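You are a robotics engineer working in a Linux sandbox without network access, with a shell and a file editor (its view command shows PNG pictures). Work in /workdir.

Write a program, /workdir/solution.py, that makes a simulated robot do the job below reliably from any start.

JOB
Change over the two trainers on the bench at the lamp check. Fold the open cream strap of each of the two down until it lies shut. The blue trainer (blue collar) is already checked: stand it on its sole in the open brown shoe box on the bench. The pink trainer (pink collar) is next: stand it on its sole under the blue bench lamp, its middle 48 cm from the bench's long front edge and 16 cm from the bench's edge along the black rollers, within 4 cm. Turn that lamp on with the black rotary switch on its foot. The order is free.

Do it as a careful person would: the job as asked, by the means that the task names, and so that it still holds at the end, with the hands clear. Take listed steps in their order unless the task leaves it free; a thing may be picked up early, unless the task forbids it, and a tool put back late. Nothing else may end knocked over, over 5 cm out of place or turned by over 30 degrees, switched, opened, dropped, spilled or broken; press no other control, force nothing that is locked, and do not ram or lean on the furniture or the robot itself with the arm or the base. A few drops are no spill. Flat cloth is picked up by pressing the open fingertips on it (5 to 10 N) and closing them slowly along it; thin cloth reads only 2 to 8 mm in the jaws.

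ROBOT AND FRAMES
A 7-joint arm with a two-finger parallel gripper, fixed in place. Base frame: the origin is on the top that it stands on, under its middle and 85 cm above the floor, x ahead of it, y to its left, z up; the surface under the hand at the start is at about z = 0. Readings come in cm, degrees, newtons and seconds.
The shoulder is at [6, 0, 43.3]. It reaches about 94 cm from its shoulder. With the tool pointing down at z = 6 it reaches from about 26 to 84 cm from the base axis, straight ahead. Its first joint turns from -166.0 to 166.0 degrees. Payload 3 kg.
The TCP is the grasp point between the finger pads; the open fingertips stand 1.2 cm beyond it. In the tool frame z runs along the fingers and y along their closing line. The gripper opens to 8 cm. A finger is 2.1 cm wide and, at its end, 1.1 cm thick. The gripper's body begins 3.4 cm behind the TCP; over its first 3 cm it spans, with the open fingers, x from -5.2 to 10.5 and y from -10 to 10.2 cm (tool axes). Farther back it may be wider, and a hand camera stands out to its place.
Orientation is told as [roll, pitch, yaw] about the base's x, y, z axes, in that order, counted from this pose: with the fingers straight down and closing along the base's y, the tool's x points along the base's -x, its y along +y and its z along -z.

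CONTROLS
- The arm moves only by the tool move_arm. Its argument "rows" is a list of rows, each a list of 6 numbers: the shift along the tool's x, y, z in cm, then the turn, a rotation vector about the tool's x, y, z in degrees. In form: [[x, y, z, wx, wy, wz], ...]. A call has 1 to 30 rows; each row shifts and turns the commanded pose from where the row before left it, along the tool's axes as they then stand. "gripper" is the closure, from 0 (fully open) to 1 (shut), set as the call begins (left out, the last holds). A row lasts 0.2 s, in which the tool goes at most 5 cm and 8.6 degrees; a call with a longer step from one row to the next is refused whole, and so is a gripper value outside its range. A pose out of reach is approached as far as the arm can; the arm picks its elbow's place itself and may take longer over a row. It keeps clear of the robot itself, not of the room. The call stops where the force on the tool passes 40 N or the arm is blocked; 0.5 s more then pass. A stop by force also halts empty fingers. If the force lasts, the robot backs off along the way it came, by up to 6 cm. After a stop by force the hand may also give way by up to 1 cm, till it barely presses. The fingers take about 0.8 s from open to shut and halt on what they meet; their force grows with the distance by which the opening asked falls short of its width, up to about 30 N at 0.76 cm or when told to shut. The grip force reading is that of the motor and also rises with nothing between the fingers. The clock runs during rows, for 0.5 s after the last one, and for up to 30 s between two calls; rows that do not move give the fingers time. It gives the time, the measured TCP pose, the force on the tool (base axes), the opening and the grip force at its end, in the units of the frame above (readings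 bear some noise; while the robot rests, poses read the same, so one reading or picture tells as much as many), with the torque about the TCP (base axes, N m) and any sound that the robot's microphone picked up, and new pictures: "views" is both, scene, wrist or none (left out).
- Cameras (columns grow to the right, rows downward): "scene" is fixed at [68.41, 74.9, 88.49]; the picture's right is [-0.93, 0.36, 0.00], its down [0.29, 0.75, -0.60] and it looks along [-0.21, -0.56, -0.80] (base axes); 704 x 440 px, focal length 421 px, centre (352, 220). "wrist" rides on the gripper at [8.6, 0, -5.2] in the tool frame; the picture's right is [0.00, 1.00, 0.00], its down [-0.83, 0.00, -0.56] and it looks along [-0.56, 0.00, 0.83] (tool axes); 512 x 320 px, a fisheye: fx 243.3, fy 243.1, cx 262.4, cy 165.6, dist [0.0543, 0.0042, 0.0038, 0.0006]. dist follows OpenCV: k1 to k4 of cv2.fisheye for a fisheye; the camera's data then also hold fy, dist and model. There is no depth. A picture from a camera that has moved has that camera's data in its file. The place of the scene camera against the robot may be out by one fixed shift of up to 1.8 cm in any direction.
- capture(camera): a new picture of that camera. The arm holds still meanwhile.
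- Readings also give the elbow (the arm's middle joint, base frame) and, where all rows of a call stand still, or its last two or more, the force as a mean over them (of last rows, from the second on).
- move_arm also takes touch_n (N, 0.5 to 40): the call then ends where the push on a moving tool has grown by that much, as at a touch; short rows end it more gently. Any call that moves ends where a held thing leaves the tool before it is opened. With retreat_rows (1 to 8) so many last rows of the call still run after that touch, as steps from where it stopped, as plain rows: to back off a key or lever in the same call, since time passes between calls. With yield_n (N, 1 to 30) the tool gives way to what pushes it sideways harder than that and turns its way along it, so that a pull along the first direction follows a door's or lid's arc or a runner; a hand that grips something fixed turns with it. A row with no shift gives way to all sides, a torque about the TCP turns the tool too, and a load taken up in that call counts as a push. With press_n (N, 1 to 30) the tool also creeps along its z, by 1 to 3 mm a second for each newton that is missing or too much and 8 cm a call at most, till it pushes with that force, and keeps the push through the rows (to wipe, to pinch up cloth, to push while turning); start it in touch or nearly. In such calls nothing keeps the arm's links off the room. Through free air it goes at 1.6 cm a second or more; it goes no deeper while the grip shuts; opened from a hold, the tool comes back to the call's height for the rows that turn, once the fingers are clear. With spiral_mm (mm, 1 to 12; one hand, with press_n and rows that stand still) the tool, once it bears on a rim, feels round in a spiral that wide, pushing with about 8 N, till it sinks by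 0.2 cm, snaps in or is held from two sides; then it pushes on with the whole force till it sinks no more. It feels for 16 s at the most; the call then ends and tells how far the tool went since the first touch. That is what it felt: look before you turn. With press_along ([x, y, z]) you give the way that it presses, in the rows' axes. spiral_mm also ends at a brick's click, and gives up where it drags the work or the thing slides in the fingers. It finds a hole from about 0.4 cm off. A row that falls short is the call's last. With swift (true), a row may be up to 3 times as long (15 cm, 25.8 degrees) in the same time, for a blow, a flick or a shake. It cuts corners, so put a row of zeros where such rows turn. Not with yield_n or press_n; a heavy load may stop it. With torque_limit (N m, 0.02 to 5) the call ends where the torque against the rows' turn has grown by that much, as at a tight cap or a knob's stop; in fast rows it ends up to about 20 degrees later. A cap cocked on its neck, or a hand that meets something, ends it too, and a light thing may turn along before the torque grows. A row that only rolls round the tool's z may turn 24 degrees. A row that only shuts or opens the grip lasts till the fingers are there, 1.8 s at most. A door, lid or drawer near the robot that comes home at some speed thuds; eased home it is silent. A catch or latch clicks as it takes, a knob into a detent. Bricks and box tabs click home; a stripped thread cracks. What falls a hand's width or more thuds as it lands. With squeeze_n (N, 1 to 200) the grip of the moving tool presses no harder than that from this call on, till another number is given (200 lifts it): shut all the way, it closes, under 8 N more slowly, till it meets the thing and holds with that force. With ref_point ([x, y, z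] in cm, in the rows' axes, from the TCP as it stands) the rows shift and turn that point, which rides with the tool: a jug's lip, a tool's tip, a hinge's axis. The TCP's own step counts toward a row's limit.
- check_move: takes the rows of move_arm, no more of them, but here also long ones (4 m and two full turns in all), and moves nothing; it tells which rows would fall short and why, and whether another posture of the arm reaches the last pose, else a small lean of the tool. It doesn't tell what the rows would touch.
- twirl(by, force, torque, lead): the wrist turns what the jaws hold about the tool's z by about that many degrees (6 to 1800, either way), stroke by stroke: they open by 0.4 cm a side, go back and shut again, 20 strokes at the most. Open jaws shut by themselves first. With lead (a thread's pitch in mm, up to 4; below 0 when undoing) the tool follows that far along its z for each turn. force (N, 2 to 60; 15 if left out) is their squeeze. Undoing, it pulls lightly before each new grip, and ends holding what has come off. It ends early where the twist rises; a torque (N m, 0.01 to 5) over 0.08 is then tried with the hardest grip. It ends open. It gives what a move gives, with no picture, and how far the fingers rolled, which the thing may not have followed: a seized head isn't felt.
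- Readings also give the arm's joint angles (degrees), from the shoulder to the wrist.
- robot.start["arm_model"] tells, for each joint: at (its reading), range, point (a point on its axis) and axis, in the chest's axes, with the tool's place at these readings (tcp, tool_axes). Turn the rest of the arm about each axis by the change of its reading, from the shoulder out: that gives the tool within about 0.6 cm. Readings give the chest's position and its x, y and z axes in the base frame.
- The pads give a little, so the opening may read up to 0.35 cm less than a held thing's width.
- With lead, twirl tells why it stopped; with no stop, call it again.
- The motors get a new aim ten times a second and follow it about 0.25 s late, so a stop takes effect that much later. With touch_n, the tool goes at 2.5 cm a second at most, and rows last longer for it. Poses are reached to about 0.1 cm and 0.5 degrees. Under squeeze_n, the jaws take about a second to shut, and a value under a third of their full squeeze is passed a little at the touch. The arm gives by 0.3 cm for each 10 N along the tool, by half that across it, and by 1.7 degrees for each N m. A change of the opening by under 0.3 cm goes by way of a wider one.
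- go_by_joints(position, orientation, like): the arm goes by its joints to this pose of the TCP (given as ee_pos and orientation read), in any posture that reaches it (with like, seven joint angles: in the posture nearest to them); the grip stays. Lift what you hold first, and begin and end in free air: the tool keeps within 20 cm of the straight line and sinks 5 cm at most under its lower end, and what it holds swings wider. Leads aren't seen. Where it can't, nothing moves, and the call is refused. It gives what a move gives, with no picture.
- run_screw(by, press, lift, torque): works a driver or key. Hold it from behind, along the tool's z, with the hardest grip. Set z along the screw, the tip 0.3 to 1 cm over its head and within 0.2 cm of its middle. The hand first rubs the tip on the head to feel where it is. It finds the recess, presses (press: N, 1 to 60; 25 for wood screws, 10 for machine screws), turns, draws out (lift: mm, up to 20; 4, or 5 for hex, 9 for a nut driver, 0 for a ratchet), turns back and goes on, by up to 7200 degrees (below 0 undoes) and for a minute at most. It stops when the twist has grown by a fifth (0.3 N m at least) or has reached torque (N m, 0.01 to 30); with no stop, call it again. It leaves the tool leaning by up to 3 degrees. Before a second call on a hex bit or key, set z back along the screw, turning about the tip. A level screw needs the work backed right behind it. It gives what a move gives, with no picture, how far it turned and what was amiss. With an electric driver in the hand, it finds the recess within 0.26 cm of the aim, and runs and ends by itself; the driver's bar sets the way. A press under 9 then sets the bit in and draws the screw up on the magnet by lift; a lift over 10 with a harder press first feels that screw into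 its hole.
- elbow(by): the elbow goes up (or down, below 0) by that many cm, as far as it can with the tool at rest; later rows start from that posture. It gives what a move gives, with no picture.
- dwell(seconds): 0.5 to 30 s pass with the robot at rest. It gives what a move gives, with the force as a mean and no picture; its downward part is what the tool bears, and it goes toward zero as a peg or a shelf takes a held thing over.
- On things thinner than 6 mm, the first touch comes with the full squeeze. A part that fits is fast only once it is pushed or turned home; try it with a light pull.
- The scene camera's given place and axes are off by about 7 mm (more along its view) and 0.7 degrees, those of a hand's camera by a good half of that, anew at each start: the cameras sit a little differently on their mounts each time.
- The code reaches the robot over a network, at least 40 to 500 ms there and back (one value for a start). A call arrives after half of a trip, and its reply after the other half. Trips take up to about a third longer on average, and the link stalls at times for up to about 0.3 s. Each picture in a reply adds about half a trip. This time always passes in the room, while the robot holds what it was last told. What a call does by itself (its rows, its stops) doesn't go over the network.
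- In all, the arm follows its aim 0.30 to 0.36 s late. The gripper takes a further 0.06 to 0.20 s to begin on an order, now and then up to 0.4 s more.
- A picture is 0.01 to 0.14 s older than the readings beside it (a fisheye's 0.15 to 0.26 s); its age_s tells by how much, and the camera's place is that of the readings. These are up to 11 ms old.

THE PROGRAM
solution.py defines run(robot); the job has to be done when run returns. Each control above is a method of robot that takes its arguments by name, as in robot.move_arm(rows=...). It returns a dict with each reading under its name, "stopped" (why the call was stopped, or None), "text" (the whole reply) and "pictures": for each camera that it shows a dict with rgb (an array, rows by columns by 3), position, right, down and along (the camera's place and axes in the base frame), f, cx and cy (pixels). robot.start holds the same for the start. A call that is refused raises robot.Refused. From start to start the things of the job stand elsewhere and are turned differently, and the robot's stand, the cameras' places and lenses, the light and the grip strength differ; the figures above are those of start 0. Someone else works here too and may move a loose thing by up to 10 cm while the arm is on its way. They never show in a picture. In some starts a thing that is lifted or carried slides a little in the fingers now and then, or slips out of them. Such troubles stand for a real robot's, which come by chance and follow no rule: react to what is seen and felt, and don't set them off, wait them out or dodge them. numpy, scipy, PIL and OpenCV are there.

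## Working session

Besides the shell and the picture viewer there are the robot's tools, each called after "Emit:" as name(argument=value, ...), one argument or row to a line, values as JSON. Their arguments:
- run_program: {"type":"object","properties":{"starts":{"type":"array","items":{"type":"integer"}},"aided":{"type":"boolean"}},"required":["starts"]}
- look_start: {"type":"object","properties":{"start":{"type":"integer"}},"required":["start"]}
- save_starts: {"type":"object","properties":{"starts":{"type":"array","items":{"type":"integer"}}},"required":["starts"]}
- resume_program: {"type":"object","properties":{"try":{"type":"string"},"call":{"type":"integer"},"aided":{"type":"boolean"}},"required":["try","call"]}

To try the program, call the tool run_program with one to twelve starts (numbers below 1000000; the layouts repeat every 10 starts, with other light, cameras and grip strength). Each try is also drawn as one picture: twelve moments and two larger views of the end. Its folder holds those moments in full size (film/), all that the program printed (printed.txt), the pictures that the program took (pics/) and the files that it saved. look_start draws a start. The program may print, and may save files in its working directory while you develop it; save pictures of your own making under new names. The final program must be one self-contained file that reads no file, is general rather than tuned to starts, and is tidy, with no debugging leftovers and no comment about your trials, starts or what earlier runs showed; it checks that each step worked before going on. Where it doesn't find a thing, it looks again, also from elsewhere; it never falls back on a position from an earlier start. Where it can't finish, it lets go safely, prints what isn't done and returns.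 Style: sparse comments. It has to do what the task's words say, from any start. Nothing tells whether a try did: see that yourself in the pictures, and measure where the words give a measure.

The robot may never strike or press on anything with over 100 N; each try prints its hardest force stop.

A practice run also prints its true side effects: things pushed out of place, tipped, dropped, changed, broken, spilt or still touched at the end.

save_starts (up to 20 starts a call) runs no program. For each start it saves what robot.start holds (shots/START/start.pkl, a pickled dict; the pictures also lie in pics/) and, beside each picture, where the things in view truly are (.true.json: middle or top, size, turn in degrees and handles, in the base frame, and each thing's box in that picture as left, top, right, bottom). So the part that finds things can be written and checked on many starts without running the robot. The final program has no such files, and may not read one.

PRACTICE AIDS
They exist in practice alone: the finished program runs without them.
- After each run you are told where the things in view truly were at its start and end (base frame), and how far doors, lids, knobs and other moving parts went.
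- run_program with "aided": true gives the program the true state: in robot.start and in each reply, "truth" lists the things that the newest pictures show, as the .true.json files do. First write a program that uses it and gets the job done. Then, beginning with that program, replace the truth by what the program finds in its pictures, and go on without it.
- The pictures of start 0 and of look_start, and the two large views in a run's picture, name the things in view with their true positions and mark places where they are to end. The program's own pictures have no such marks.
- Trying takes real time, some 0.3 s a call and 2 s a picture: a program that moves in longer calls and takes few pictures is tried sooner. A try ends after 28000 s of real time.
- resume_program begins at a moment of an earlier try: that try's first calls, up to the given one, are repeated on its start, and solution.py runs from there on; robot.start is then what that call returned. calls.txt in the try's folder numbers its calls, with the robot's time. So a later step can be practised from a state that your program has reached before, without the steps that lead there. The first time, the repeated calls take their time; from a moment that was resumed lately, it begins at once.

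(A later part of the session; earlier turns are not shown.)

View /workdir/viz/a.png

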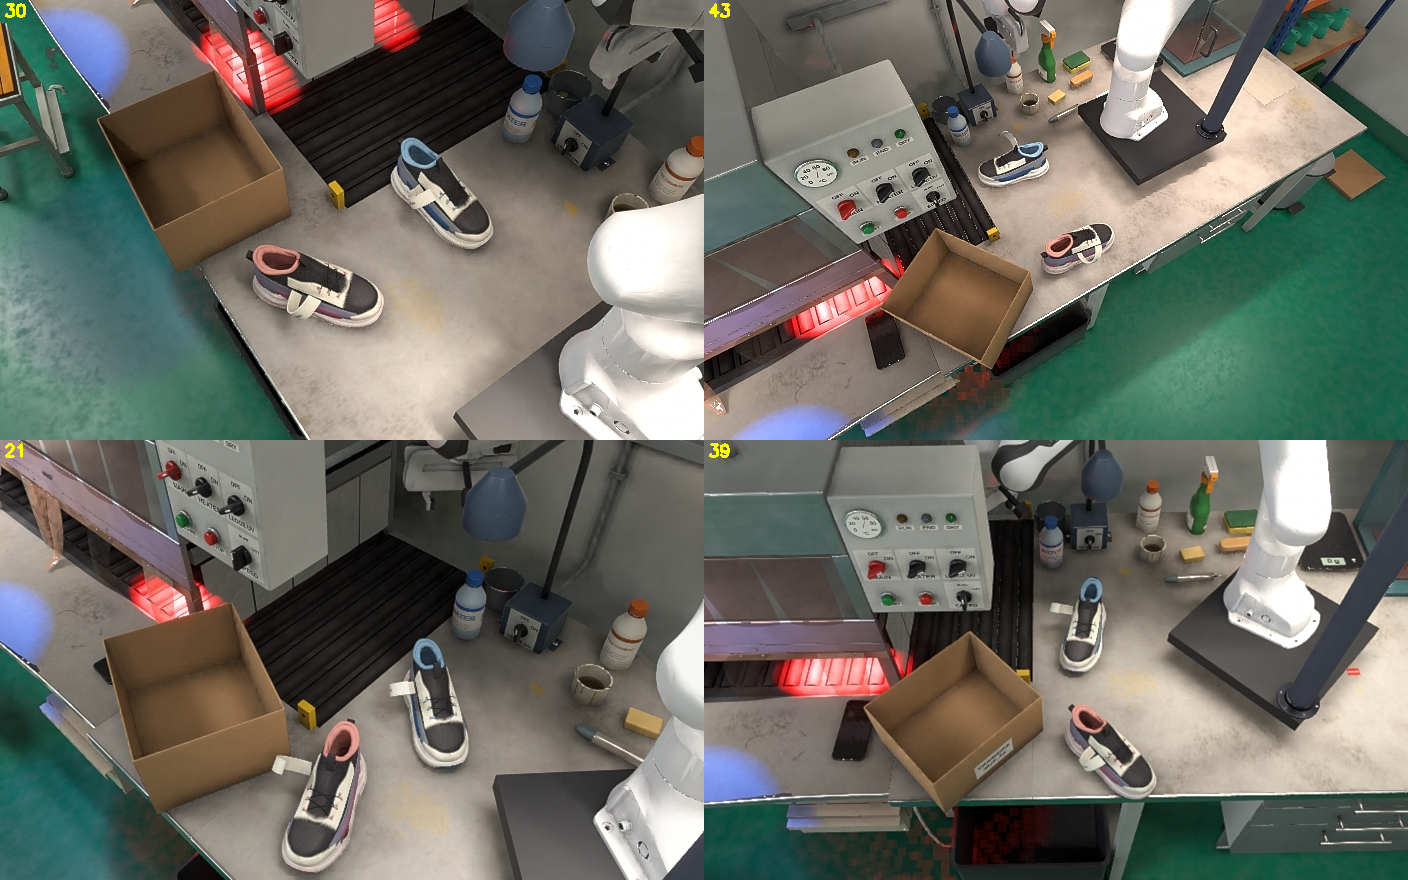

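```bash
cd /workdir; wc -l src/*.py; cat src/c_arm.py
```

```text
  132 src/a_geometry.py
   82 src/b_shapes.py
  270 src/c_arm.py
  123 src/d_look.py
  160 src/d_see.py
  214 src/d_world.py
  473 src/e_job.py
 1454 total
# ---------------------------------------------------------------- planning

class Chain:
    """The arm's kinematics, for many postures at once."""

    def __init__(self, start):
        model = start["arm_model"]
        chest, axes = np.array(start["chest position"]), np.array(start["chest axes"])
        self.at = np.array(model["at"])
        self.low, self.high = (np.array(model["range"]) + [5, -5]).T
        self.points = np.array(model["point"]) @ axes + chest
        self.axes = np.array(model["axis"]) @ axes
        self.tcp = np.array(model["tcp"]) @ axes + chest
        self.tool = (np.array(model["tool_axes"]) @ axes).T

    def forward(self, q):
        R, t = np.tile(np.eye(3), (len(q), 1, 1)), np.zeros((len(q), 3))
        points, axes = [], []
        for i in range(7):
            points.append(R @ self.points[i] + t)
            axes.append(R @ self.axes[i])
            R = R @ turn(self.axes[i], q[:, i] - self.at[i])
            t = points[-1] - R @ self.points[i]
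        return R @ self.tcp + t, R @ self.tool, np.stack(points, 1), np.stack(axes, 1)

    def solve(self, targets, q, rounds):
        for _ in range(rounds):
            tcp, tool, points, axes = self.forward(q)
            twist = Rotation.from_matrix(targets[:, :3, :3] @ tool.transpose(0, 2, 1)).as_rotvec()
            error = np.hstack([(targets[:, :3, 3] - tcp) / 30, twist])
            J = np.concatenate([np.cross(axes, tcp[:, None] - points) / 30, axes], 2)
            step = (J @ np.linalg.solve(J.transpose(0, 2, 1) @ J + 1e-3 * np.eye(6), error[..., None]))[..., 0]
            step /= np.maximum(1, 2 * np.abs(step).max(1, keepdims=True))
            q = np.clip(q + np.degrees(step), self.low, self.high)
        return q, np.linalg.norm(error, axis=1) < 4e-3

    def seeds(self, targets, random):
        n = len(targets)
        wrist = targets[:, :3, 3] - 20 * targets[:, :3, 2] - self.points[0]
        bearing = np.degrees(np.arctan2(wrist[:, 1], wrist[:, 0]))
        yaw = np.degrees(np.arctan2(-targets[:, 0, 1], targets[:, 1, 1]))
        swing = random.normal(0, 40, n)
        roll = np.where(random.random(n) < 0.35, random.uniform(-150, 150, n), random.normal(0, 25, n))
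        last = wrap(bearing - yaw - roll + 45 + random.normal(0, 25, n)) - 45
        q = np.column_stack([bearing + swing, random.uniform(-35, 55, n), random.normal(-swing, 20),
                             np.full(n, 125), roll, np.full(n, 45), last])
        return np.clip(q, self.low, self.high)

    def balls(self, q, extra):
        """Centres and radii of balls that cover the arm, the hand and the extra balls that ride on the tool."""
        tcp, tool, points, axes = self.forward(q)
        shoulder, upper, elbow, wrist = (points[:, i] for i in (1, 2, 3, 5))
        hinge, forearm, side = axes[:, 3], axes[:, 4], axes[:, 5]
        last = points[:, 6] - wrist
        outward = unit(last - tool[..., 2] * (last * tool[..., 2]).sum(1, keepdims=True))
        riders = np.vstack([HAND_BALLS, extra])
        centres = [shoulder[:, None] + np.array([[0.3], [0.55], [0.8]]) * (upper - shoulder)[:, None],
                   elbow[:, None] + np.array([[-5], [5]]) * hinge[:, None],
                   wrist[:, None] + FOREARM_BALLS[:, :2] @ np.stack([forearm, side], 1),
                   wrist[:, None] + WRIST_BALLS[:, :3] @ np.stack([outward, tool[..., 2], side], 1),
                   tcp[:, None] + riders[:, :3] @ tool.transpose(0, 2, 1)]
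        radii = np.r_[[6.8] * 5, FOREARM_BALLS[:, 2], WRIST_BALLS[:, 3], riders[:, 3]]
        return np.hstack(centres), radii.astype(np.float32)

    def clearance(self, q, prisms, extra):
        """For each posture: the room from each prism, from the bench top and from the robot itself."""
        centres, radii = self.balls(q, extra)
        outer, outer_radii = centres[:, 11:], radii[11:]
        own = np.linalg.norm(outer[:, :, None] - centres[:, None, :2], axis=3).min(2) - outer_radii - 8
        return np.column_stack([gaps(centres, radii, np.vstack([prisms, STAND])), (centres[..., 2] - radii).min(1) + 1,
                                gaps(outer, outer_radii, TRUNK) - 1, own.min(1)])

    def strain(self, q):
        """A cost for postures near a joint's end, with a straight wrist or with the elbow far out."""
        near_end = np.maximum(0, 15 - np.minimum(q - self.low, self.high - q)).sum(1)
        return 0.12 * near_end + 0.08 * np.maximum(0, 15 - q[:, 5]) + 0.01 * np.abs(q[:, [2, 4]]).sum(1)


# Strokes are equally long lists of tool poses. The arm and the extra balls need some room from the prisms.
Task = namedtuple("Task", "strokes costs prisms extra need")


class Planner:
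    WEIGHTS = np.array([1, 1, 0.8, 0.8, 0.5, 0.5, 0.35])

    def __init__(self, chain):
        self.chain = chain
        self.random = np.random.default_rng(0)
        self.known = np.zeros((0, 7))
        self.margin = 2.2
        self.variety = 0

    def widen(self):
        self.margin = min(self.margin + 0.6, 4)
        self.known = np.zeros((0, 7))

    def postures(self, task, start, effort=1):
        """Postures from which the task's strokes run clear: for each the stroke's number, the posture and a cost."""
        strokes, prisms, extra, need = np.array(task.strokes), task.prisms, task.extra, task.need
        index = np.repeat(np.arange(len(strokes)), 14 * effort)
        if not len(index):
            return index, np.zeros((0, 7)), np.zeros(0)
        seeds = self.chain.seeds(strokes[index, 0], self.random)
        seeds[::14 * effort] = start
        first, good = self.chain.solve(strokes[index, 0], seeds, 25)
        q, room, strain = first, np.full(len(index), np.inf), np.zeros(len(index))
        for k in range(strokes.shape[1]):
            index, first, q, room, strain = (a[good] for a in (index, first, q, room, strain))
            if not len(index):
                return index, first, strain
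            before = q
            q, good = self.chain.solve(strokes[index, k], q, 5)
            room = np.minimum(room, self.chain.clearance(q, prisms, extra).min(1))
            strain = np.maximum(strain, self.chain.strain(q))
            good &= (room > need) & (np.abs(q - before).max(1) < 30)
        costs = task.costs + self.variety * self.random.random(len(strokes))
        cost = costs[index] + strain + 1.2 * np.maximum(0, need + 2.5 - room)
        return index[good], first[good], cost[good]

    def distance(self, a, b):
        return np.linalg.norm((a - b) * self.WEIGHTS, axis=-1)

    def varied(self, q, cost, number):
        """The cheapest postures that differ from each other."""
        chosen = []
        for k in np.argsort(cost):
            if len(chosen) < number and cost[k] < cost.min() + number and (self.distance(q[chosen], q[k]) > 20).all():
                chosen.append(k)
        return chosen

    def waypoints(self, world, ends, n):
        """Postures near the ends of a route, between them and in the open space over the bench."""
        chain, random = self.chain, self.random
        own = ends[np.where(random.random(n) < 0.4, 0, random.integers(1, len(ends), n))]
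        between = ends[0] + random.random((n, 1)) * (ends[random.integers(1, len(ends), n)] - ends[0])
        seeds = np.vstack([own, between, between])
        shaken = seeds + random.normal(0, 1, seeds.shape) * random.uniform(3, 22, (3 * n, 1))
        tcp, tool = chain.forward(seeds)[:2]
        near = pose(tcp + random.normal([0, 0, 0.6], 1, tcp.shape) * random.uniform(2, 12, (3 * n, 1)),
                    turn(Z, random.normal(0, 15, 3 * n)) @ tool)
        far = world.bench @ level(*random.uniform([-34, -52, 0, 2], [14, -8, 360, 22], (n, 4)).T)
        if world.held:
            T = near @ world.in_hand
            heights = np.where(random.random(3 * n) < 0.5, np.maximum(T[:, 2, 3], 2), random.uniform(2, 6, 3 * n))
            near, far = (P @ inverse(world.in_hand) for P in (level(*T[:, :2, 3].T, heading(T), heights), far))
        else:
            far = far @ pose(np.tile(16 * Z, (n, 1)), turn(X, random.normal(0, 18, n)) @ turn(Y, random.normal(0, 18, n)) @ FINGERS_DOWN)
        solved, found = chain.solve(np.vstack([near, far]), np.vstack([seeds, chain.seeds(far, random)]), 20)
        return np.vstack([solved[found], np.clip(shaken[:2 * n], chain.low, chain.high)])

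    def carriage(self, world, q):
        """How near the front edge, how high and how tilted the hand's load is."""
        T = inverse(world.bench) @ pose(*self.chain.forward(q)[:2]) @ (world.in_hand if world.held else np.eye(4))
        return np.column_stack([T[:, 1:3, 3], tilt(T)])

    def route(self, world, start, goals, costs, effort):
        """The goal that is best to go to, and the corners of a clear way there in joint space; or None."""
        ends, prisms, extra = np.vstack([start, goals]), world.obstacles(), world.riders()
        end_room = self.chain.clearance(ends, prisms, extra)
        limits = np.vstack([self.carriage(world, ends), [-14, 0, 0] if world.held else [0, 35, 180]]).max(0)
        limits += [3, 4 * effort, 8 + 4 * effort]

        def spare(q):
            leaving = (end_room - 0.25 + 0.04 * self.distance(q[:, None], ends)[..., None]).min(1)
            room = (self.chain.clearance(q, prisms, extra) - np.minimum(self.margin, leaving)).min(1)
            return np.where((self.carriage(world, q) < limits).all(1), room, -1)

        def line_clear(a, b):
            return spare(np.linspace(a, b, int(self.distance(a, b) / 1.5) + 3)[1:-1]).min() > 0

        if self.distance(start, goals[0]) < 45 and line_clear(start, goals[0]):
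            return 0, [goals[0]]
        nodes = self.waypoints(world, ends, 110 * effort)
        known = self.known[spare(self.known) > 0] if len(self.known) else self.known
        nodes = np.vstack([ends, known, nodes[spare(nodes) > 0]])
        lengths = cdist(nodes * self.WEIGHTS, nodes * self.WEIGHTS)
        ranks = lengths.argsort(1).argsort(1)
        linked = (ranks < 7) | (self.random.random(ranks.shape) * ranks < 2.5)
        linked[:len(ends)] |= ranks[:len(ends)] < 80
        linked[:len(ends), :len(ends) + len(known)] = True
        linked[:len(ends) + len(known)] |= np.eye(len(ends) + len(known), len(nodes), 1, bool)
        i, j = np.nonzero(np.triu(linked | linked.T, 1))
        room = np.full(len(i), np.inf)
        for share in (0.5, 0.2, 0.8):
            k = np.flatnonzero(room > 0)
            room[k] = np.minimum(room[k], spare(nodes[i[k]] + share * (nodes[j[k]] - nodes[i[k]])))
        weights = np.zeros_like(lengths)
        weights[i, j] = (room > 0) * (lengths[i, j] + 15) * (1 + 0.25 * np.clip(3 - room, 0, 3))
        if world.held:
            weights[i, j] *= 1 + self.carriage(world, (nodes[i] + nodes[j]) / 2)[:, 1] / 8
        checked = set()
        for _ in range(150):
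            total, before = dijkstra(csr_matrix(weights), directed=False, indices=0, return_predecessors=True)
            way = [1 + np.argmin(costs + 0.015 * total[1:len(ends)])]
            if np.isinf(total[way[0]]):
                break
            while way[0]:
                way.insert(0, before[way[0]])
            for a, b in set(zip(way, way[1:])) - checked:
                if line_clear(nodes[a], nodes[b]):
                    checked.add((a, b))
                else:
                    weights[a, b] = weights[b, a] = 0
            if checked.issuperset(zip(way, way[1:])):
                self.known = np.vstack([self.known[-30:], nodes[way]])
                return way[-1] - 1, list(nodes[way[1:]])
        return None

    def way(self, world, start, task, efforts=(1, 2, 4)):
        """The number of the task's best stroke and the corners of a way to its start; or None."""
        for effort in efforts:
            index, q, cost = self.postures(task, start, effort)
            if len(index):
                cost += 50 * (self.chain.clearance(q, world.obstacles(), world.riders()).min(1) < 0.3)
                best = self.varied(q, cost + 0.015 * self.distance(q, start), 5 * effort)
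                found = self.route(world, start, q[best], cost[best], effort)
                if found:
                    return index[best[found[0]]], found[1]
            elif effort > 1:
                break
        return None


# ---------------------------------------------------------------- the arm

class Arm:
    def __init__(self, robot):
        self.robot = robot
        self.chain = Chain(robot.start)
        self.sounds = ""
        self.read(robot.start)

    def read(self, reply):
        self.reply = reply
        self.q = np.array(reply["joint angles"], float)
        self.opening = reply["grip_width"]
        rotation = Rotation.from_euler("xyz", reply["orientation"], degrees=True).as_matrix()
        self.pose = pose(reply["ee_pos"], rotation @ FINGERS_DOWN)
        self.sounds += " " + str(reply.get("heard") or "")
        return reply["stopped"]

    def follow(self, poses, step=2.0, **options):
        """Moves the tool along straight lines; tells why it stopped early, if it did."""
        rows, at = [], self.pose
        for target in poses:
            twist = Rotation.from_matrix(at[:3, :3].T @ target[:3, :3]).as_rotvec()
            shift = target[:3, 3] - at[:3, 3]
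            n = int(max(np.linalg.norm(shift) / step, np.degrees(np.linalg.norm(twist)) / 4)) + 1
            for k in range(n):
                axes = at[:3, :3] @ Rotation.from_rotvec(twist * k / n).as_matrix()
                rows.append(np.r_[axes.T @ shift / n, np.degrees(twist) / n].tolist())
            at = target
        for i in range(0, len(rows), 30):
            stopped = self.read(self.robot.move_arm(rows=rows[i:i + 30], **options))
            if stopped:
                return stopped
        return None

    def shift(self, by, **options):
        return self.follow([shifted(self.pose, by)], **options)

    def swing(self, q):
        tcp, tool = self.chain.forward(q[None])[:2]
        angles = Rotation.from_matrix(tool[0] @ FINGERS_DOWN).as_euler("xyz", degrees=True)
        return self.read(self.robot.go_by_joints(position=tcp[0].tolist(), orientation=angles.tolist(), like=q.tolist()))

    def grip(self, opening, **options):
        self.read(self.robot.move_arm(rows=[[0] * 6], gripper=1 - opening / 8, **options))
```

```bash
cd /workdir; cat src/e_job.py | head -420
```

```text
# ---------------------------------------------------------------- strokes

CAMERA = np.array([8.6, 0.0, -5.2])
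SIGHT = np.array([-0.375, 0.0, 0.927])


def viewpoint(target, axes, distance):
    """The tool pose from which the hand camera sees the target clear of the fingers."""
    return pose(target - axes @ (distance * SIGHT + CAMERA), axes)


def fold_stroke(axes):
    """Tool poses in the trainer's frame: a view, then the shut fingertips carry one point of the strap round its hinge."""
    poses = []
    for a in np.linspace(STRAP_OPEN, 0, 8):
        middle, normal = turn(HINGE_AXIS, [a, a + 70]) @ Y
        across = unit(normal - axes[:, 2] * (normal @ axes[:, 2]))
        overlap = 0.6 * np.clip((a - 50) / 60, 0, 1)
        poses.append(pose(HINGE + STRAP_RADIUS * (middle + normal) + 1.25 * across + (overlap - 1.2) * axes[:, 2], axes))
    shanks = np.vstack([HAND_BALLS, finger_balls(0)[[1, 2, 4, 5]]])
    for gap in (1.6, 2.3, 3.0):
        behind = shifted(poses[0], -gap * Y)
        if room_for(shanks, behind, OPEN_STRAP) > 0.7:
            return [viewpoint([0, -2, 7], axes, 22), shifted(behind, 6 * Z), behind, *poses, shifted(poses[-1], 5 * Z)]
    return None


def fold_task(world, name):
    strokes, costs = [], []
    for yaw, lean, roll in grid(range(0, 360, 30), (10, -5, 25), (0, -15, 15)):
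        stroke = fold_stroke(hand(yaw, lean, roll))
        if stroke:
            strokes.append(world.poses[name] @ stroke)
            costs.append(abs(lean - 8) / 15 + abs(roll) / 10 + apart(stroke[2], stroke[3]) - 1.6)
    prisms = np.vstack([world.obstacles(name), placed(world.poses[name], TRAINER_CORE)])
    return Task(strokes, np.array(costs), prisms, finger_balls(0), 0.7)


def switch_stroke(axes, side):
    """Tool poses in the lamp's frame: one open finger sweeps the top of the switch's blade toward ON."""
    x, y, z = (grid(np.linspace(-1.05, 1.05, 8), side * np.linspace(4, 5.1, 5), np.linspace(-1.2, 1.2, 9)) @ axes.T).T
    for gap in np.arange(0.6, 1.25, 0.1):
        out = gap - y.min()
        up = 0.8 - z[y + out < 2.0].min()
        if z[y + out < 1.2].min(initial=np.inf) + up > 1.6:
            break
    first, last = 1.2 - x[z + up < 2.2].min(), -1.3 - x[z + up < 1.2].min()
    places = [[first, out + 4, up + 5], [first, out, up + 2.5], [first, out, up], [last, out, up]]
    return [pose(KNOB + place, axes) for place in places]


def switch_task(world):
    options = grid((0, 15, 30, 45), (10, 20, 30, 40), range(60, 150, 20), (-1, 1))
    strokes = [switch_stroke(hand(yaw - 90, lean) @ turn(Z, spin + 90 * (side + 1)), side) for yaw, lean, spin, side in options]
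    lamp = placed(world.poses["lamp"], LAMP[1:] + [block((-4.7, 4.7), (-10, -1.5), (0, 8.7))])
    return Task(world.poses["lamp"] @ strokes, np.abs(options[:, 1] - 30) / 20,
                np.vstack([world.obstacles("lamp"), lamp]), finger_balls(8), 1.0)


Grasp = namedtuple("Grasp", "cost pose opening widths ways")


def collar_grasps():
    """Ways to hold a trainer across its collar, in the trainer's frame."""
    ways = [[way, [0, 0, 3.3]] for way in ([0, 0, 7], [-4, 0, 6.5], [3.5, 0, 6.5], [0, 6, 4.5], [0, -6, 4.5], [-7, 0, 5], [0, 0, 13])]
    return [Grasp(cost, pose([x, 0, z], hand(0, lean)), 8.0, (4.8, 6.6), ways)
            for cost, x, z, lean in ((0, -6.8, 8.7, 0), (0, -6, 9.1, 9), (0.6, -5.2, 9.6, 18), (0.8, -7.3, 9.2, -10))]


def loop_grasps():
    """Ways to hold a trainer by the loop on its tongue, which need less room but hold less well."""
    grasps = []
    for yaw, lean in grid((0, 180, 90, -90), (0, 15, -15, 30, -30, 45)):
        axes = (LOOP[:3, :3] if yaw % 180 else np.eye(3)) @ hand(yaw, lean)
        ways = [[way, 1.5 * Z] for way in (5 * Z, 3 * Z, Z - 5 * axes[:, 2], 2 * Z + 4 * axes[:, 0], 2 * Z - 4 * axes[:, 0])]
        if yaw != 180 or lean > -20:
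            cost = 2 + abs(lean) / 30 + 0.3 * bool(yaw) + 0.7 * bool(yaw % 180)
            grasps.append(Grasp(cost, pose(LOOP[:3, 3] + (0.1 + abs(lean) / 200) * Z, axes), 5.5, LOOP_WIDTHS, ways))
    return grasps


def righting_task(world, name):
    """The shut fingertips come down on the upper edge of the sole and draw it over until the trainer stands."""
    side, prisms, strokes, costs = world.sides[name], world.obstacles(name), [], []
    rolling = np.array([resting(side, share) for share in np.linspace(1, 0.35, 6)])
    shape = TRAINER + OPEN_STRAP * (name not in world.shut)
    for x, yaw, lean in grid((1, -2, 3.5), range(0, 360, 30), (0, 18, -15, 32)):
        axes = hand(yaw, lean)
        arc = pose(rolling[:, :3] @ [x, 4.4 * side, 1.5, 1] - 0.7 * side * Y - 1.2 * axes[:, 2], axes)
        if room_for(HAND_BALLS, inverse(rolling) @ arc, shape).min() > -0.8:
            strokes.append(world.poses[name] @ [shifted(arc[0], 4.5 * Z), *arc, shifted(arc[-1], 5 * Z + 0.5 * side * Y)])
            costs.append(abs(x - 1) / 2 + abs(lean) / 20)
    return Task(strokes, np.array(costs), prisms, finger_balls(0), 0.6)


def pick_task(world, name, grasp):
    """Each stroke comes in, grips at its third pose and lifts."""
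    strokes = np.array([[world.poses[name] @ shifted(grasp.pose, by) for by in (*way, 0, 0)] for way in grasp.ways])
    strokes[:, 3, 2, 3] += 1.5
    fingers = finger_balls(grasp.opening)
    room = room_for(np.vstack([HAND_BALLS, fingers, finger_balls(0)]), strokes[:, 0], placed(world.poses[name], TRAINER))
    return Task(strokes[room > 0.8], grasp.cost + 0.15 * np.flatnonzero(room > 0.8), world.around(name), fingers, 0.6)


def free_places(world):
    """Poses on the open bench with room to work on the held trainer, and their costs."""
    places = world.bench @ level(*grid(range(-30, -4, 4), range(-38, -12, 4), range(0, 360, 30)).T)
    room = room_for(np.vstack([world.balls(world.held), WORKING_ROOM]), places, np.vstack([world.obstacles(), STAND, TOO_NEAR]))
    costs = np.maximum(0, 4 - room) + 0.03 * apart(places, world.poses[world.held])
    best = np.argsort(costs)[:40]
    return places[best], costs[best]


def set_down_task(world, where):
    height, prisms = 4.0, world.obstacles()
    if where == "box":
        options = grid((0, 180), (0, -12, 12, -24, 24), (0, 1))
        goals = [world.poses["box"] @ level(0, 0, yaw, BOX_FLOOR) @ level(0, 0.08 * aside * off, off) for yaw, off, aside in options]
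        costs, height = np.abs(options[:, 1]) / 24, BOX_HEIGHT + 2
    elif where == "lamp":
        yaws = np.arange(0, 360, 15)
        goals, costs = world.bench @ level(*PINK_GOAL[:2], yaws), np.abs(np.sin(np.radians(yaws)))
    elif where == "here":
        goals, costs, height = [world.poses[world.held]], np.zeros(1), 1.5
        prisms = np.vstack([prisms, placed(world.bench, [block((-200, 200), (4, 100), (0, 4))])])
    else:
        goals, costs = free_places(world)
    strokes = [[shifted(goal @ inverse(world.in_hand), z * Z) for z in np.linspace(height, 0, 5)] for goal in goals]
    return Task(np.array(strokes), costs, prisms, world.riders(), 0.6)


# ---------------------------------------------------------------- the job

Step = namedtuple("Step", "done ready action")


class Job:
    def __init__(self, robot):
        self.robot = robot
        self.arm = Arm(robot)
        self.planner = Planner(self.arm.chain)
        self.world = World(self.arm)
        self.pictures = {}
        self.held_width = 0.0
        self.regrips = 0
        self.set_aside = Counter()

    def capture(self):
        self.pictures = {camera: self.world.picture(camera, self.robot.capture(camera=camera)["pictures"][camera])
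                         for camera in ("scene", "wrist")}
        return self.pictures

    def look(self):
        self.capture()
        if self.world.held:
            self.world.fit_hold(self.pictures["wrist"])
        return self.world.update(self.pictures)

    def check_hold(self, play=0.2):
        name = self.world.held
        if name and (self.arm.opening < self.held_width / 2 or "left the tool" in str(self.arm.reply["stopped"])):
            self.world.let_go()
            self.world.lose(name)
            self.world.dropped.add(name)
            self.arm.grip(8.0)
            raise Trouble(f"the {NAMES[name]} slipped out of the fingers")
        if name and abs(self.arm.opening - self.held_width) > play:
            self.held_width = self.arm.opening
            raise Trouble(f"the {NAMES[name]} slid in the fingers")

    def travel(self, corners):
        """Follows a route; tells whether the arm took all of it."""
        for corner in corners:
            for q in np.linspace(self.arm.q, corner, int(np.abs(corner - self.arm.q).max() / 45) + 2)[1:]:
                try:
                    stopped = self.arm.swing(q)
                except self.robot.Refused:
                    return False
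                self.check_hold()
                if stopped:
                    self.planner.widen()
                    raise Trouble("the arm was stopped on its way")
        return True

    def approach(self, task):
        """Goes to the start of the best stroke that runs clear and tells which one it is."""
        for _ in range(3):
            found = self.planner.way(self.world, self.arm.q, task)
            if not found:
                break
            if self.travel(found[1]):
                return found[0]
        raise NoWay("the arm found no clear way")

    def go_to_view(self, target, distance, lean=20):
        options = grid(range(0, 360, 30), (-15, 0, 15))
        strokes = [[viewpoint(target, hand(yaw, lean + more), distance)] for yaw, more in options]
        self.approach(Task(strokes, np.abs(options[:, 1]) / 15, self.world.obstacles(), self.world.riders(), 2.0))

    def survey(self):
        arm, world = self.arm, self.world
        for _ in range(4):
            if world.find_bench(self.capture()):
                break
            arm.shift(-6 * unit(arm.pose[:3, 3] * [1, 1, 0]), step=0.5, touch_n=3)
        else:
            raise Trouble("the bench was not found")
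        world.update(self.pictures)
        self.go_to_view(moved(world.bench, [-2, -24, 0]), 42, 15)
        world.find_bench(self.capture())
        world.update(self.pictures)

    def find(self, name):
        """Looks for a thing with the hand camera: where it was last, then all over the bench."""
        world = self.world
        views = [(moved(world.bench, [x, y, 5]), 36) for x, y in ((-12, -18), (-14, -46), (14, -14), (-30, -30))]
        for view in [28, 36] * (name in world.poses) + views:
            try:
                self.go_to_view(*view if isinstance(view, tuple) else (moved(world.poses[name], 7 * Z), view))
            except NoWay:
                continue
            if self.look().get(name) == "wrist":
                return
            world.lose(name)
        raise Trouble(f"the {NAMES[name]} was not found")

    def confirm(self, name):
        """Looks once more before a stroke; gives the small move that corrects the stroke."""
        expected, side = self.world.poses[name], self.world.sides[name]
        if self.look().get(name) != "wrist":
            self.find(name)
        elif apart(expected, self.world.poses[name]) < 1.5 and side == self.world.sides[name]:
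            return self.world.poses[name] @ inverse(expected)
        raise Trouble(f"the {NAMES[name]} was not where it had been")

    def fold(self, name):
        arm, world = self.arm, self.world
        task = fold_task(world, name)
        try:
            k = self.approach(task)
        except NoWay:
            return self.carry(name, "aside")
        stroke = self.confirm(name) @ task.strokes[k]
        arm.sounds = ""
        if arm.follow(stroke[1:2], 3.0, gripper=1.0) or arm.follow(stroke[2:3], 0.5, touch_n=4):
            arm.follow(stroke[1::-1])
            raise Trouble("the fingers met something beside the strap")
        if not arm.follow(stroke[3:-1], 0.5, touch_n=12) and "click" not in arm.sounds:
            arm.shift(-1.2 * unit(Z + world.poses[name][:3, :3] @ STRAP_UP), step=0.25, touch_n=5)
        arm.follow([shifted(arm.pose, 5 * Z), stroke[0]], 3.0)
        if self.look().get(name) != "wrist":
            self.find(name)
        pressed_before = name in world.pressed
        world.pressed.add(name)
        if world.strap_likeness(name, self.pictures["wrist"]) < 0.5 or not ("click" in arm.sounds or pressed_before):
            raise Trouble(f"the strap of the {NAMES[name]} did not shut")
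        world.shut.add(name)

    def switch_on(self):
        arm, world = self.arm, self.world
        task, expected = switch_task(world), world.poses["lamp"]
        arm.grip(8.0)
        k = self.approach(task)
        self.look()
        world.fit_lamp(self.pictures["wrist"])
        stroke = world.poses["lamp"] @ inverse(expected) @ task.strokes[k]
        arm.sounds = ""
        if arm.follow(stroke[1:3], 0.4, touch_n=3):
            arm.follow(stroke[1::-1])
            raise Trouble("the finger met something beside the switch")
        for place in np.linspace(stroke[2], stroke[3], 8)[1:]:
            if arm.follow([place], 0.12, touch_n=12) or "click" in arm.sounds:
                break
        arm.shift(world.poses["lamp"][:3, :3] @ [0.3, 0, 2.5], step=0.5)
        arm.follow(stroke[:1])
        self.check_lamp()
        if not world.lit:
            raise Trouble("the lamp did not come on")

    def check_lamp(self):
        self.go_to_view(moved(self.world.bench, PINK_GOAL), 30)
        self.look()
        self.world.lit = self.world.glow(self.pictures) > 0.2

    def holds(self, name, where, grasps):
        """Ways to take a trainer that leave room to stand it there, the best first: grasp, stroke and posture."""
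        world, planner, options = self.world, self.planner, []
        for grasp in grasps:
            task = pick_task(world, name, grasp)
            index, q, cost = planner.postures(task, self.arm.q)
            if len(index):
                options.append((cost.min(), grasp, [(cost[k], task.strokes[index[k]], q[k]) for k in planner.varied(q, cost, 2)]))
        holds = []
        for least, grasp, picks in sorted(options, key=lambda option: option[0]):
            if len(holds) < 6 or least < min(hold[0] for hold in holds) - 0.5:
                there = planner.postures(set_down_task(world.holding(name, grasp), where), picks[0][2])[2]
                holds += [(cost + there.min(), grasp, stroke, q) for cost, stroke, q in picks if len(there)]
        return [hold[1:] for hold in sorted(holds, key=lambda hold: hold[0])]

    def reach_for(self, name, where, grasps):
        """Goes to where the trainer can be taken and carried there; gives the grasp and its stroke, or None."""
        world, planner = self.world, self.planner
        for grasp, stroke, q in self.holds(name, where, grasps)[:6]:
            lifted, future = q[None], world.holding(name, grasp)
            for target in stroke:
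                lifted = self.arm.chain.solve(target[None], lifted, 5)[0]
            if planner.way(future, lifted[0], set_down_task(future, where), (1, 2)):
                found = planner.route(world, self.arm.q, q[None], 0, 1) or planner.route(world, self.arm.q, q[None], 0, 3)
                if found and self.travel(found[1]):
                    return grasp, self.confirm(name) @ stroke
        return None

    def close_on(self, name, stroke, opening, widths, squeeze):
        """Comes in along a stroke's first three poses and grips."""
        arm = self.arm
        arm.grip(opening)
        if not arm.follow(stroke[1:3], 0.5, touch_n=4) or apart(arm.pose, stroke[2], 0) < 0.6:
            arm.grip(0, squeeze_n=squeeze)
            if widths[0] < arm.opening < widths[1]:
                return
            arm.grip(opening, squeeze_n=200)
        arm.follow(stroke[1::-1])
        raise Trouble(f"the fingers got no hold on the {NAMES[name]}")

    def pick(self, name, grasp, stroke):
        arm, world = self.arm, self.world
        self.close_on(name, stroke, grasp.opening, grasp.widths, 200)
        self.held_width = arm.opening
        world.held, world.in_hand = name, inverse(arm.pose) @ world.poses[name]
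        world.grasp = grasp._replace(pose=inverse(world.in_hand))
        world.fallen.discard(name)
        arm.follow(stroke[3:], 0.4)
        self.check_hold()
        self.look()

    def set_down(self, where):
        arm, world = self.arm, self.world
        for _ in range(4):
            task = set_down_task(world, where)
            k = self.approach(task)
            goal, box = task.strokes[k] @ world.in_hand, world.poses["box"]
            self.look()
            if where == "box":
                goal = world.poses["box"] @ inverse(box) @ goal
            stroke = goal @ inverse(world.in_hand)
            if apart(stroke[-1], task.strokes[k][-1]) < 2:
                break
        arm.follow(stroke[:1], 1.0)
        arm.follow([shifted(stroke[-1], -1.5 * Z)], 0.5, touch_n=5)
        self.check_hold(1.0)
        if arm.pose[2, 3] > stroke[-1][2, 3] + 1.5:
            arm.follow(stroke[:1], 1.0)
            raise Trouble(f"the {NAMES[world.held]} met something on its way down")
        world.dropped.discard(world.held)
        world.let_go()
        arm.grip(world.grasp.opening)
        arm.shift(max(4, stroke[0, 2, 3] - arm.pose[2, 3]) * Z, step=1.5)

    def take(self, name, where):
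        """Picks a trainer up and tells where it can go; if it is hemmed in, that is a free place on the bench."""
        every = collar_grasps() + loop_grasps()
        plans = [(where, every), ("aside", every)]
        if where != "aside" and self.world.in_place(name):
            plans = [("here", every)]
        elif where == "box":
            self.find("box")
            plans = [(where, collar_grasps())] + (plans if self.set_aside[name] > 1 else plans[::-1])
        for place, grasps in plans:
            taken = self.reach_for(name, place, grasps)
            if taken:
                self.pick(name, *taken)
                return place
        raise NoWay(f"no grasp suits the {NAMES[name]}")

    def carry(self, name, where):
        world = self.world
        places = [where if world.held else self.take(name, where), "aside", "here"]
        if world.slid() and self.regrips < 4:
            self.regrips += 1
            places.insert(0, "here")
        for place in places:
            try:
                self.set_down(place)
            except NoWay:
                continue
            self.set_aside[name] += place == "aside"
            return self.find(name)
        raise NoWay(f"there is no room for the {NAMES[name]}")

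    def stand_up(self, name):
        arm, world = self.arm, self.world
        task = righting_task(world, name)
        stroke = task.strokes[self.approach(task)]
        arm.grip(0)
        if arm.follow([shifted(stroke[1], -1.2 * Z)], 0.3, touch_n=2.5) and apart(arm.pose, stroke[1], 0) < 1.5:
            arc = arm.pose @ inverse(stroke[1]) @ stroke[[1] * 5 + [2, 3, 4, 5, 6]]
            arm.follow(arc, 0.3, press_n=4.5, press_along=(-arm.pose[2, :3]).tolist())
            arm.follow([arm.pose @ inverse(stroke[-2]) @ stroke[-1]], 1.0)
        else:
            arm.follow(stroke[:1])
        world.lose(name)

    def steps(self):
        """The steps that are not done yet."""
        world = self.world
        stood = {name for name in TRAINERS if world.stands(name) and world.in_place(name)}
        steps = {
            "shut the strap of the blue trainer": Step("blue" in world.shut, True, lambda: self.fold("blue")),
            "stand the blue trainer in the box": Step("blue" in stood - world.dropped, "blue" in world.shut,
                                                      lambda: self.carry("blue", "box")),
            "shut the strap of the pink trainer": Step("pink" in world.shut, True, lambda: self.fold("pink")),
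            "turn the lamp on": Step(world.lit, True, self.switch_on),
            "stand the pink trainer under the lamp": Step("pink" in stood - world.dropped, "blue" in stood and "pink" in world.shut,
                                                          lambda: self.carry("pink", "lamp"))}
        return {text: step for text, step in steps.items() if not step.done}

    def inspect(self):
        for name in TRAINERS:
            self.find(name)
            if self.world.stands(name) and self.world.strap_likeness(name, self.pictures["wrist"]) < 0.3:
```

```bash
cd /workdir; sed -n 416,480p src/e_job.py; cat src/d_world.py
```

```text
    def inspect(self):
        for name in TRAINERS:
            self.find(name)
            if self.world.stands(name) and self.world.strap_likeness(name, self.pictures["wrist"]) < 0.3:
                self.world.shut.discard(name)
        self.world.lit = self.world.glow(self.pictures) > 0.15

    def next_step(self, tries):
        """What to do next, as a text and an action; None when all is done."""
        world = self.world
        if not self.steps():
            self.inspect()
        for name in sorted(world.lost):
            return f"find the {NAMES[name]}", lambda: self.find(name)
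        steps = {f"stand the {NAMES[name]} up": lambda name=name: self.stand_up(name) for name in TRAINERS if world.sides[name]}
        steps = steps or {text: step.action for text, step in self.steps().items() if step.ready}
        return min(steps.items(), key=lambda step: tries[step[0]] // 4, default=None)

    def work(self):
        self.survey()
        tries, failures, text = Counter(), 0, None
        while failures < 14 and tries[text] < 10:
            try:
                if not self.world.held:
                    step = self.next_step(tries)
                    if not step:
                        return
                    text, action = step
                self.planner.variety = min(tries[text], 3) / 2
                tries[text] += 1
                action()
            except (Trouble, self.robot.Refused) as trouble:
                print(trouble)
                failures += 3 if self.world.lost and text and text.startswith("find") else 1
                tries[text] += 3 * isinstance(trouble, NoWay)
                self.look()

    def leave(self):
        """Lets go of what is still held."""
        if self.world.held:
            try:
                self.set_down("aside")
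            except Trouble:
                self.arm.shift(-25 * Z, step=0.5, touch_n=5)
                self.arm.grip(8.0)
                self.arm.shift(8 * Z)


def run(robot):
    job = Job(robot)
    try:
        job.work()
    except Trouble as trouble:
        print(trouble)
    job.leave()
    for text in job.steps():
        print("Not done:", text)
MOUNT = pose([8.63, 0, -5.13], [[0, -0.827, -0.5621], [1, 0, 0], [0, -0.5621, 0.827]])
FLAT = np.array([2, 2, 0.01, 0.01, 0.01, 12])
TRAINERS = ("blue", "pink")
NAMES = {"blue": "blue trainer", "pink": "pink trainer", "box": "shoe box"}
COLOURS = {"blue": BLUE, "pink": PINK, "box": BROWN}
HELD = np.array([0.7, 0.4, 0.7, 2, 10, 1.5])
FOUND, KEPT = 0.43, 0.3
NEAR = level(*grid(range(-3, 4), range(-3, 4), range(-16, 17, 8)).T)
COLLAR = np.array([-6.5, 0, 10.5])


class World:
    """What is known of the bench and the things on it, in the base frame."""

    def __init__(self, arm):
        self.arm = arm
        self.errors = {"scene": np.zeros(6), "wrist": np.zeros(6)}
        self.mount_likeness = 0.0
        self.survey = []
        self.bench = None
        self.poses = {}
        self.sides = Counter()
        self.lost, self.fallen, self.dropped = set(COLOURS), set(), set()
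        self.pressed, self.shut = set(), set()
        self.lit = False
        self.held = self.grasp = self.in_hand = None

    def balls(self, name):
        return TRAINER_BALLS if name in self.shut else np.vstack([TRAINER_BALLS, STRAP_BALLS])

    def riders(self):
        if not self.held:
            return np.vstack([finger_balls(self.arm.opening), finger_balls(8)])
        return np.vstack([finger_balls(self.grasp.opening), riding_balls(self.in_hand, self.balls(self.held))])

    def holding(self, name, grasp):
        """The world as it would be with that trainer in the hand."""
        future = copy(self)
        future.held, future.grasp, future.in_hand = name, grasp, inverse(grasp.pose)
        return future

    def let_go(self):
        self.poses[self.held], self.held = footing(self.arm.pose @ self.in_hand), None

    def slid(self):
        return apart(inverse(self.in_hand), self.grasp.pose, 2) > 1.1

    def picture(self, camera, data):
        if camera == "wrist" and not self.held and self.mount_likeness < 0.9:
            self.calibrate_hand(data)
        picture = Picture(data, self.errors[camera])
        if camera == "wrist":
            picture.cover(riding_balls(self.arm.pose, finger_balls(self.arm.opening)))
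        else:
            centres, radii = self.arm.chain.balls(self.arm.q[None], self.riders())
            picture.cover(np.column_stack([centres[0], radii + 0.6]))
        return picture

    def calibrate_hand(self, data):
        """Tells from the fingers how the hand camera really sits."""
        picture, spots = Picture(data), fingers_look(self.arm.opening)
        picture.camera = MOUNT
        shifts = grid(*[np.arange(-1.2, 1.21, 0.15)] * 2, np.arange(-1.25, 1.3, 0.25))
        scores = likeness([picture], spots, MOUNT @ pose(-shifts) @ inverse(MOUNT), 0.25)
        guess = np.r_[shifts[np.argmax(scores - 0.05 * (shifts ** 2).sum(1))], 0, 0, 0]

        def tool(x):
            return MOUNT @ inverse(nudge(guess + x)) @ inverse(MOUNT)

        x = fit([(picture, spots, tool)], [0.5] * 3 + [0.2] * 3, (0.2, 0.1, 0.1))
        score = likeness([picture], spots, [tool(x)], 0.15)[0] / 0.89
        if score > max(0.6, self.mount_likeness):
            self.mount_likeness, self.errors["wrist"] = score, guess + x

    def find_bench(self, pictures):
        """Fits the bench, and how the fixed camera really sits, to all pictures so far; tells how well it fits."""
        self.survey += pictures.items()
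        spots = np.concatenate([bench_look(), carried(pose(LAMP_FOOT), lamp_look())])
        seen = [picture for _, picture in self.survey]
        for camera, picture in self.survey:
            picture.camera = picture.given @ nudge(self.errors[camera])
        guesses = [self.bench]
        if self.bench is None:
            poses = inverse(level(*grid(range(-85, -25, 3), range(-66, -10, 3), range(-105, 106, 3)).T))
            guesses = peaks(poses, likeness(seen, bench_look()[::2], poses, 4, 1.0), 6, 10)
        fits = []
        for guess in guesses:
            def bench(x):
                return guess @ pose([-10, -40, 0]) @ level(*x[:3]) @ pose([10, 40, 0])

            def as_seen(camera, picture):
                if camera == "wrist":
                    return bench
                return lambda x: picture.camera @ inverse(picture.given @ nudge(x[3:])) @ bench(x)

            views = [(picture, spots, as_seen(camera, picture)) for camera, picture in self.survey]
            x = fit(views, [5, 5, 5, 1.2, 1.2, 1.2, 0.5, 0.5, 0.5], (5, 4, 3, 2, 1.5, 1, 0.7, 0.5))
            total, count = sum(picture.match(spots, [where(x)], 0.8)[:, 0] for picture, _, where in views)
            fits.append((total / (count + 0.5 * len(spots)), bench(x), x[3:]))
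        score, bench, error = max(fits, key=lambda found: found[0])
        if score > 0.15:
            self.bench, self.errors["scene"] = bench, error
            self.poses["lamp"] = bench @ pose(LAMP_FOOT)
            for camera, picture in self.survey:
                picture.camera = picture.given @ nudge(self.errors[camera])
        return score > 0.15

    def look_of(self, name, side=0):
        if name == "box":
            return box_look()
        parts = [trainer_look(COLOURS[name])] + [strap_look()] * (name in self.shut) + [flank_look(COLOURS[name])] * abs(side)
        return carried(resting(side), np.concatenate(parts))

    def places(self, name, side, picture):
        """The poses on the bench that the colours in the picture leave open for a thing."""
        if name == "box":
            poses, mark = level(*grid(range(-45, 40, 2), range(-60, 4, 2), range(0, 180, 6)).T), 7 * Z
        else:
            poses = level(*grid(np.arange(-50, 35, 1.2), np.arange(-76, 4, 1.2), range(0, 360, 10)).T)
            mark = moved(resting(side), [0, 3.8 * side, 3.6] if side else COLLAR)
        return self.bench @ poses[picture.shows(COLOURS[name], moved(self.bench, poses[:, :3] @ np.r_[mark, 1]))]

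    def locate(self, name, picture, anywhere):
        """The thing's pose in the picture and the side that it rests on, or None; it is sought near its last pose first."""
        known, side = self.poses.get(name), self.sides[name]
        found, needed = None, FOUND
        if known is not None:
            spots = self.look_of(name, side)
            score, T = settle(picture, spots, known, FLAT)
            found, needed = (T, side) if score > KEPT else None, max(FOUND, score + 0.05)
            if likeness([picture], spots, [T], wary=0.02)[0] > 0.6:
                return found
        for side in (0, -1, 1) if name in self.fallen else (0,):
            poses = self.places(name, side, picture) if anywhere or name in self.fallen else known @ NEAR
            score, T = search(picture, self.look_of(name, side), poses, FLAT)
            if score > needed:
                flipped = name == "box" and known is not None and T[:3, 0] @ known[:3, 0] < 0
                found, needed = (T @ level(0, 0, 180 * flipped), side), score
        return found

    def update(self, pictures):
        """Finds the things anew and tells which camera saw each; the hand camera is the more exact one."""
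        seen = {}
        for camera, picture in pictures.items():
            for name in COLOURS:
                found = name != self.held and self.locate(name, picture, name not in seen)
                if found:
                    seen[name] = camera
                    if camera == "wrist" or name in self.lost or apart(found[0], self.poses[name]) > 2:
                        self.poses[name], self.sides[name] = found
        self.lost -= {name for name, camera in seen.items() if camera == "wrist" or name not in self.fallen}
        return seen

    def lose(self, name):
        self.lost.add(name)
        self.fallen |= {name} & set(TRAINERS)

    def fit_hold(self, picture):
        """Finds how the trainer sits in the fingers."""
        spots, tool = self.look_of(self.held), self.arm.pose
        turns = [turn(Y, angle) for angle in (0, -10, 10, -22, 22)]
        guesses = np.array([tool @ pose([0, 0, 0], R) @ self.in_hand for R in turns])
        score, T = max((settle(picture, spots, guess, HELD, inverse(self.in_hand)) for guess in guesses),
                       key=lambda found: found[0] - 0.01 * apart(found[1], guesses[0]))
        if score > KEPT:
            self.in_hand = inverse(tool) @ T
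        self.poses[self.held] = footing(tool @ self.in_hand)

    def fit_lamp(self, picture):
        score, T = settle(picture, lamp_look(), self.bench @ pose(LAMP_FOOT), FLAT * [0.4, 0.4, 1, 1, 1, 0.1])
        if score > KEPT:
            self.poses["lamp"] = T

    def strap_likeness(self, name, picture):
        return likeness([picture], strap_look(), [self.poses[name]], 0.6)[0]

    def glow(self, pictures):
        """The share of the bench under the lamp that the pictures show in violet light."""
        points = moved(self.poses["lamp"], grid(range(-10, 11, 2), range(12, 33, 2), [0]))
        violet = count = 0
        for picture in pictures.values():
            cells = picture.cells(picture.pixels(moved(inverse(picture.camera), points)))
            violet += picture.maps[VIOLET].take(cells) @ picture.free.take(cells)
            count += picture.free.take(cells).sum()
        return violet / (count + 10)

    def obstacles(self, without=None):
        parts = [placed(self.bench, BENCH)]
        for name, T in self.poses.items():
            if name in (without, self.held):
                continue
            if self.sides[name]:
                shape = [block((-11.8, 11.8), (0, -14 * self.sides[name]), (0, 10 if name in self.shut else 12.5), 2)]
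            else:
                shape = {"lamp": LAMP, "box": BOX}.get(name) or TRAINER + OPEN_STRAP * (name not in self.shut)
            parts.append(placed(T, shape))
        if self.lost:
            parts.append(placed(self.bench, [block((-42, 40), (-66, 6), (0, BOX_HEIGHT))]))
        return np.vstack(parts)

    def around(self, name):
        """What the hand has to keep clear of when it takes a trainer."""
        strap = [] if name in self.shut else [placed(self.poses[name], OPEN_STRAP)]
        return np.vstack([self.obstacles(name), *strap])

    def stands(self, name):
        return name not in self.lost and name != self.held and not self.sides[name]

    def in_place(self, name):
        if name == "blue":
            return "box" not in self.lost and (np.abs((inverse(self.poses["box"]) @ self.poses[name])[:2, 3]) < BOX_HALF[:2]).all()
        return np.linalg.norm((inverse(self.bench) @ self.poses[name])[:2, 3] - PINK_GOAL[:2]) < 2.5
```

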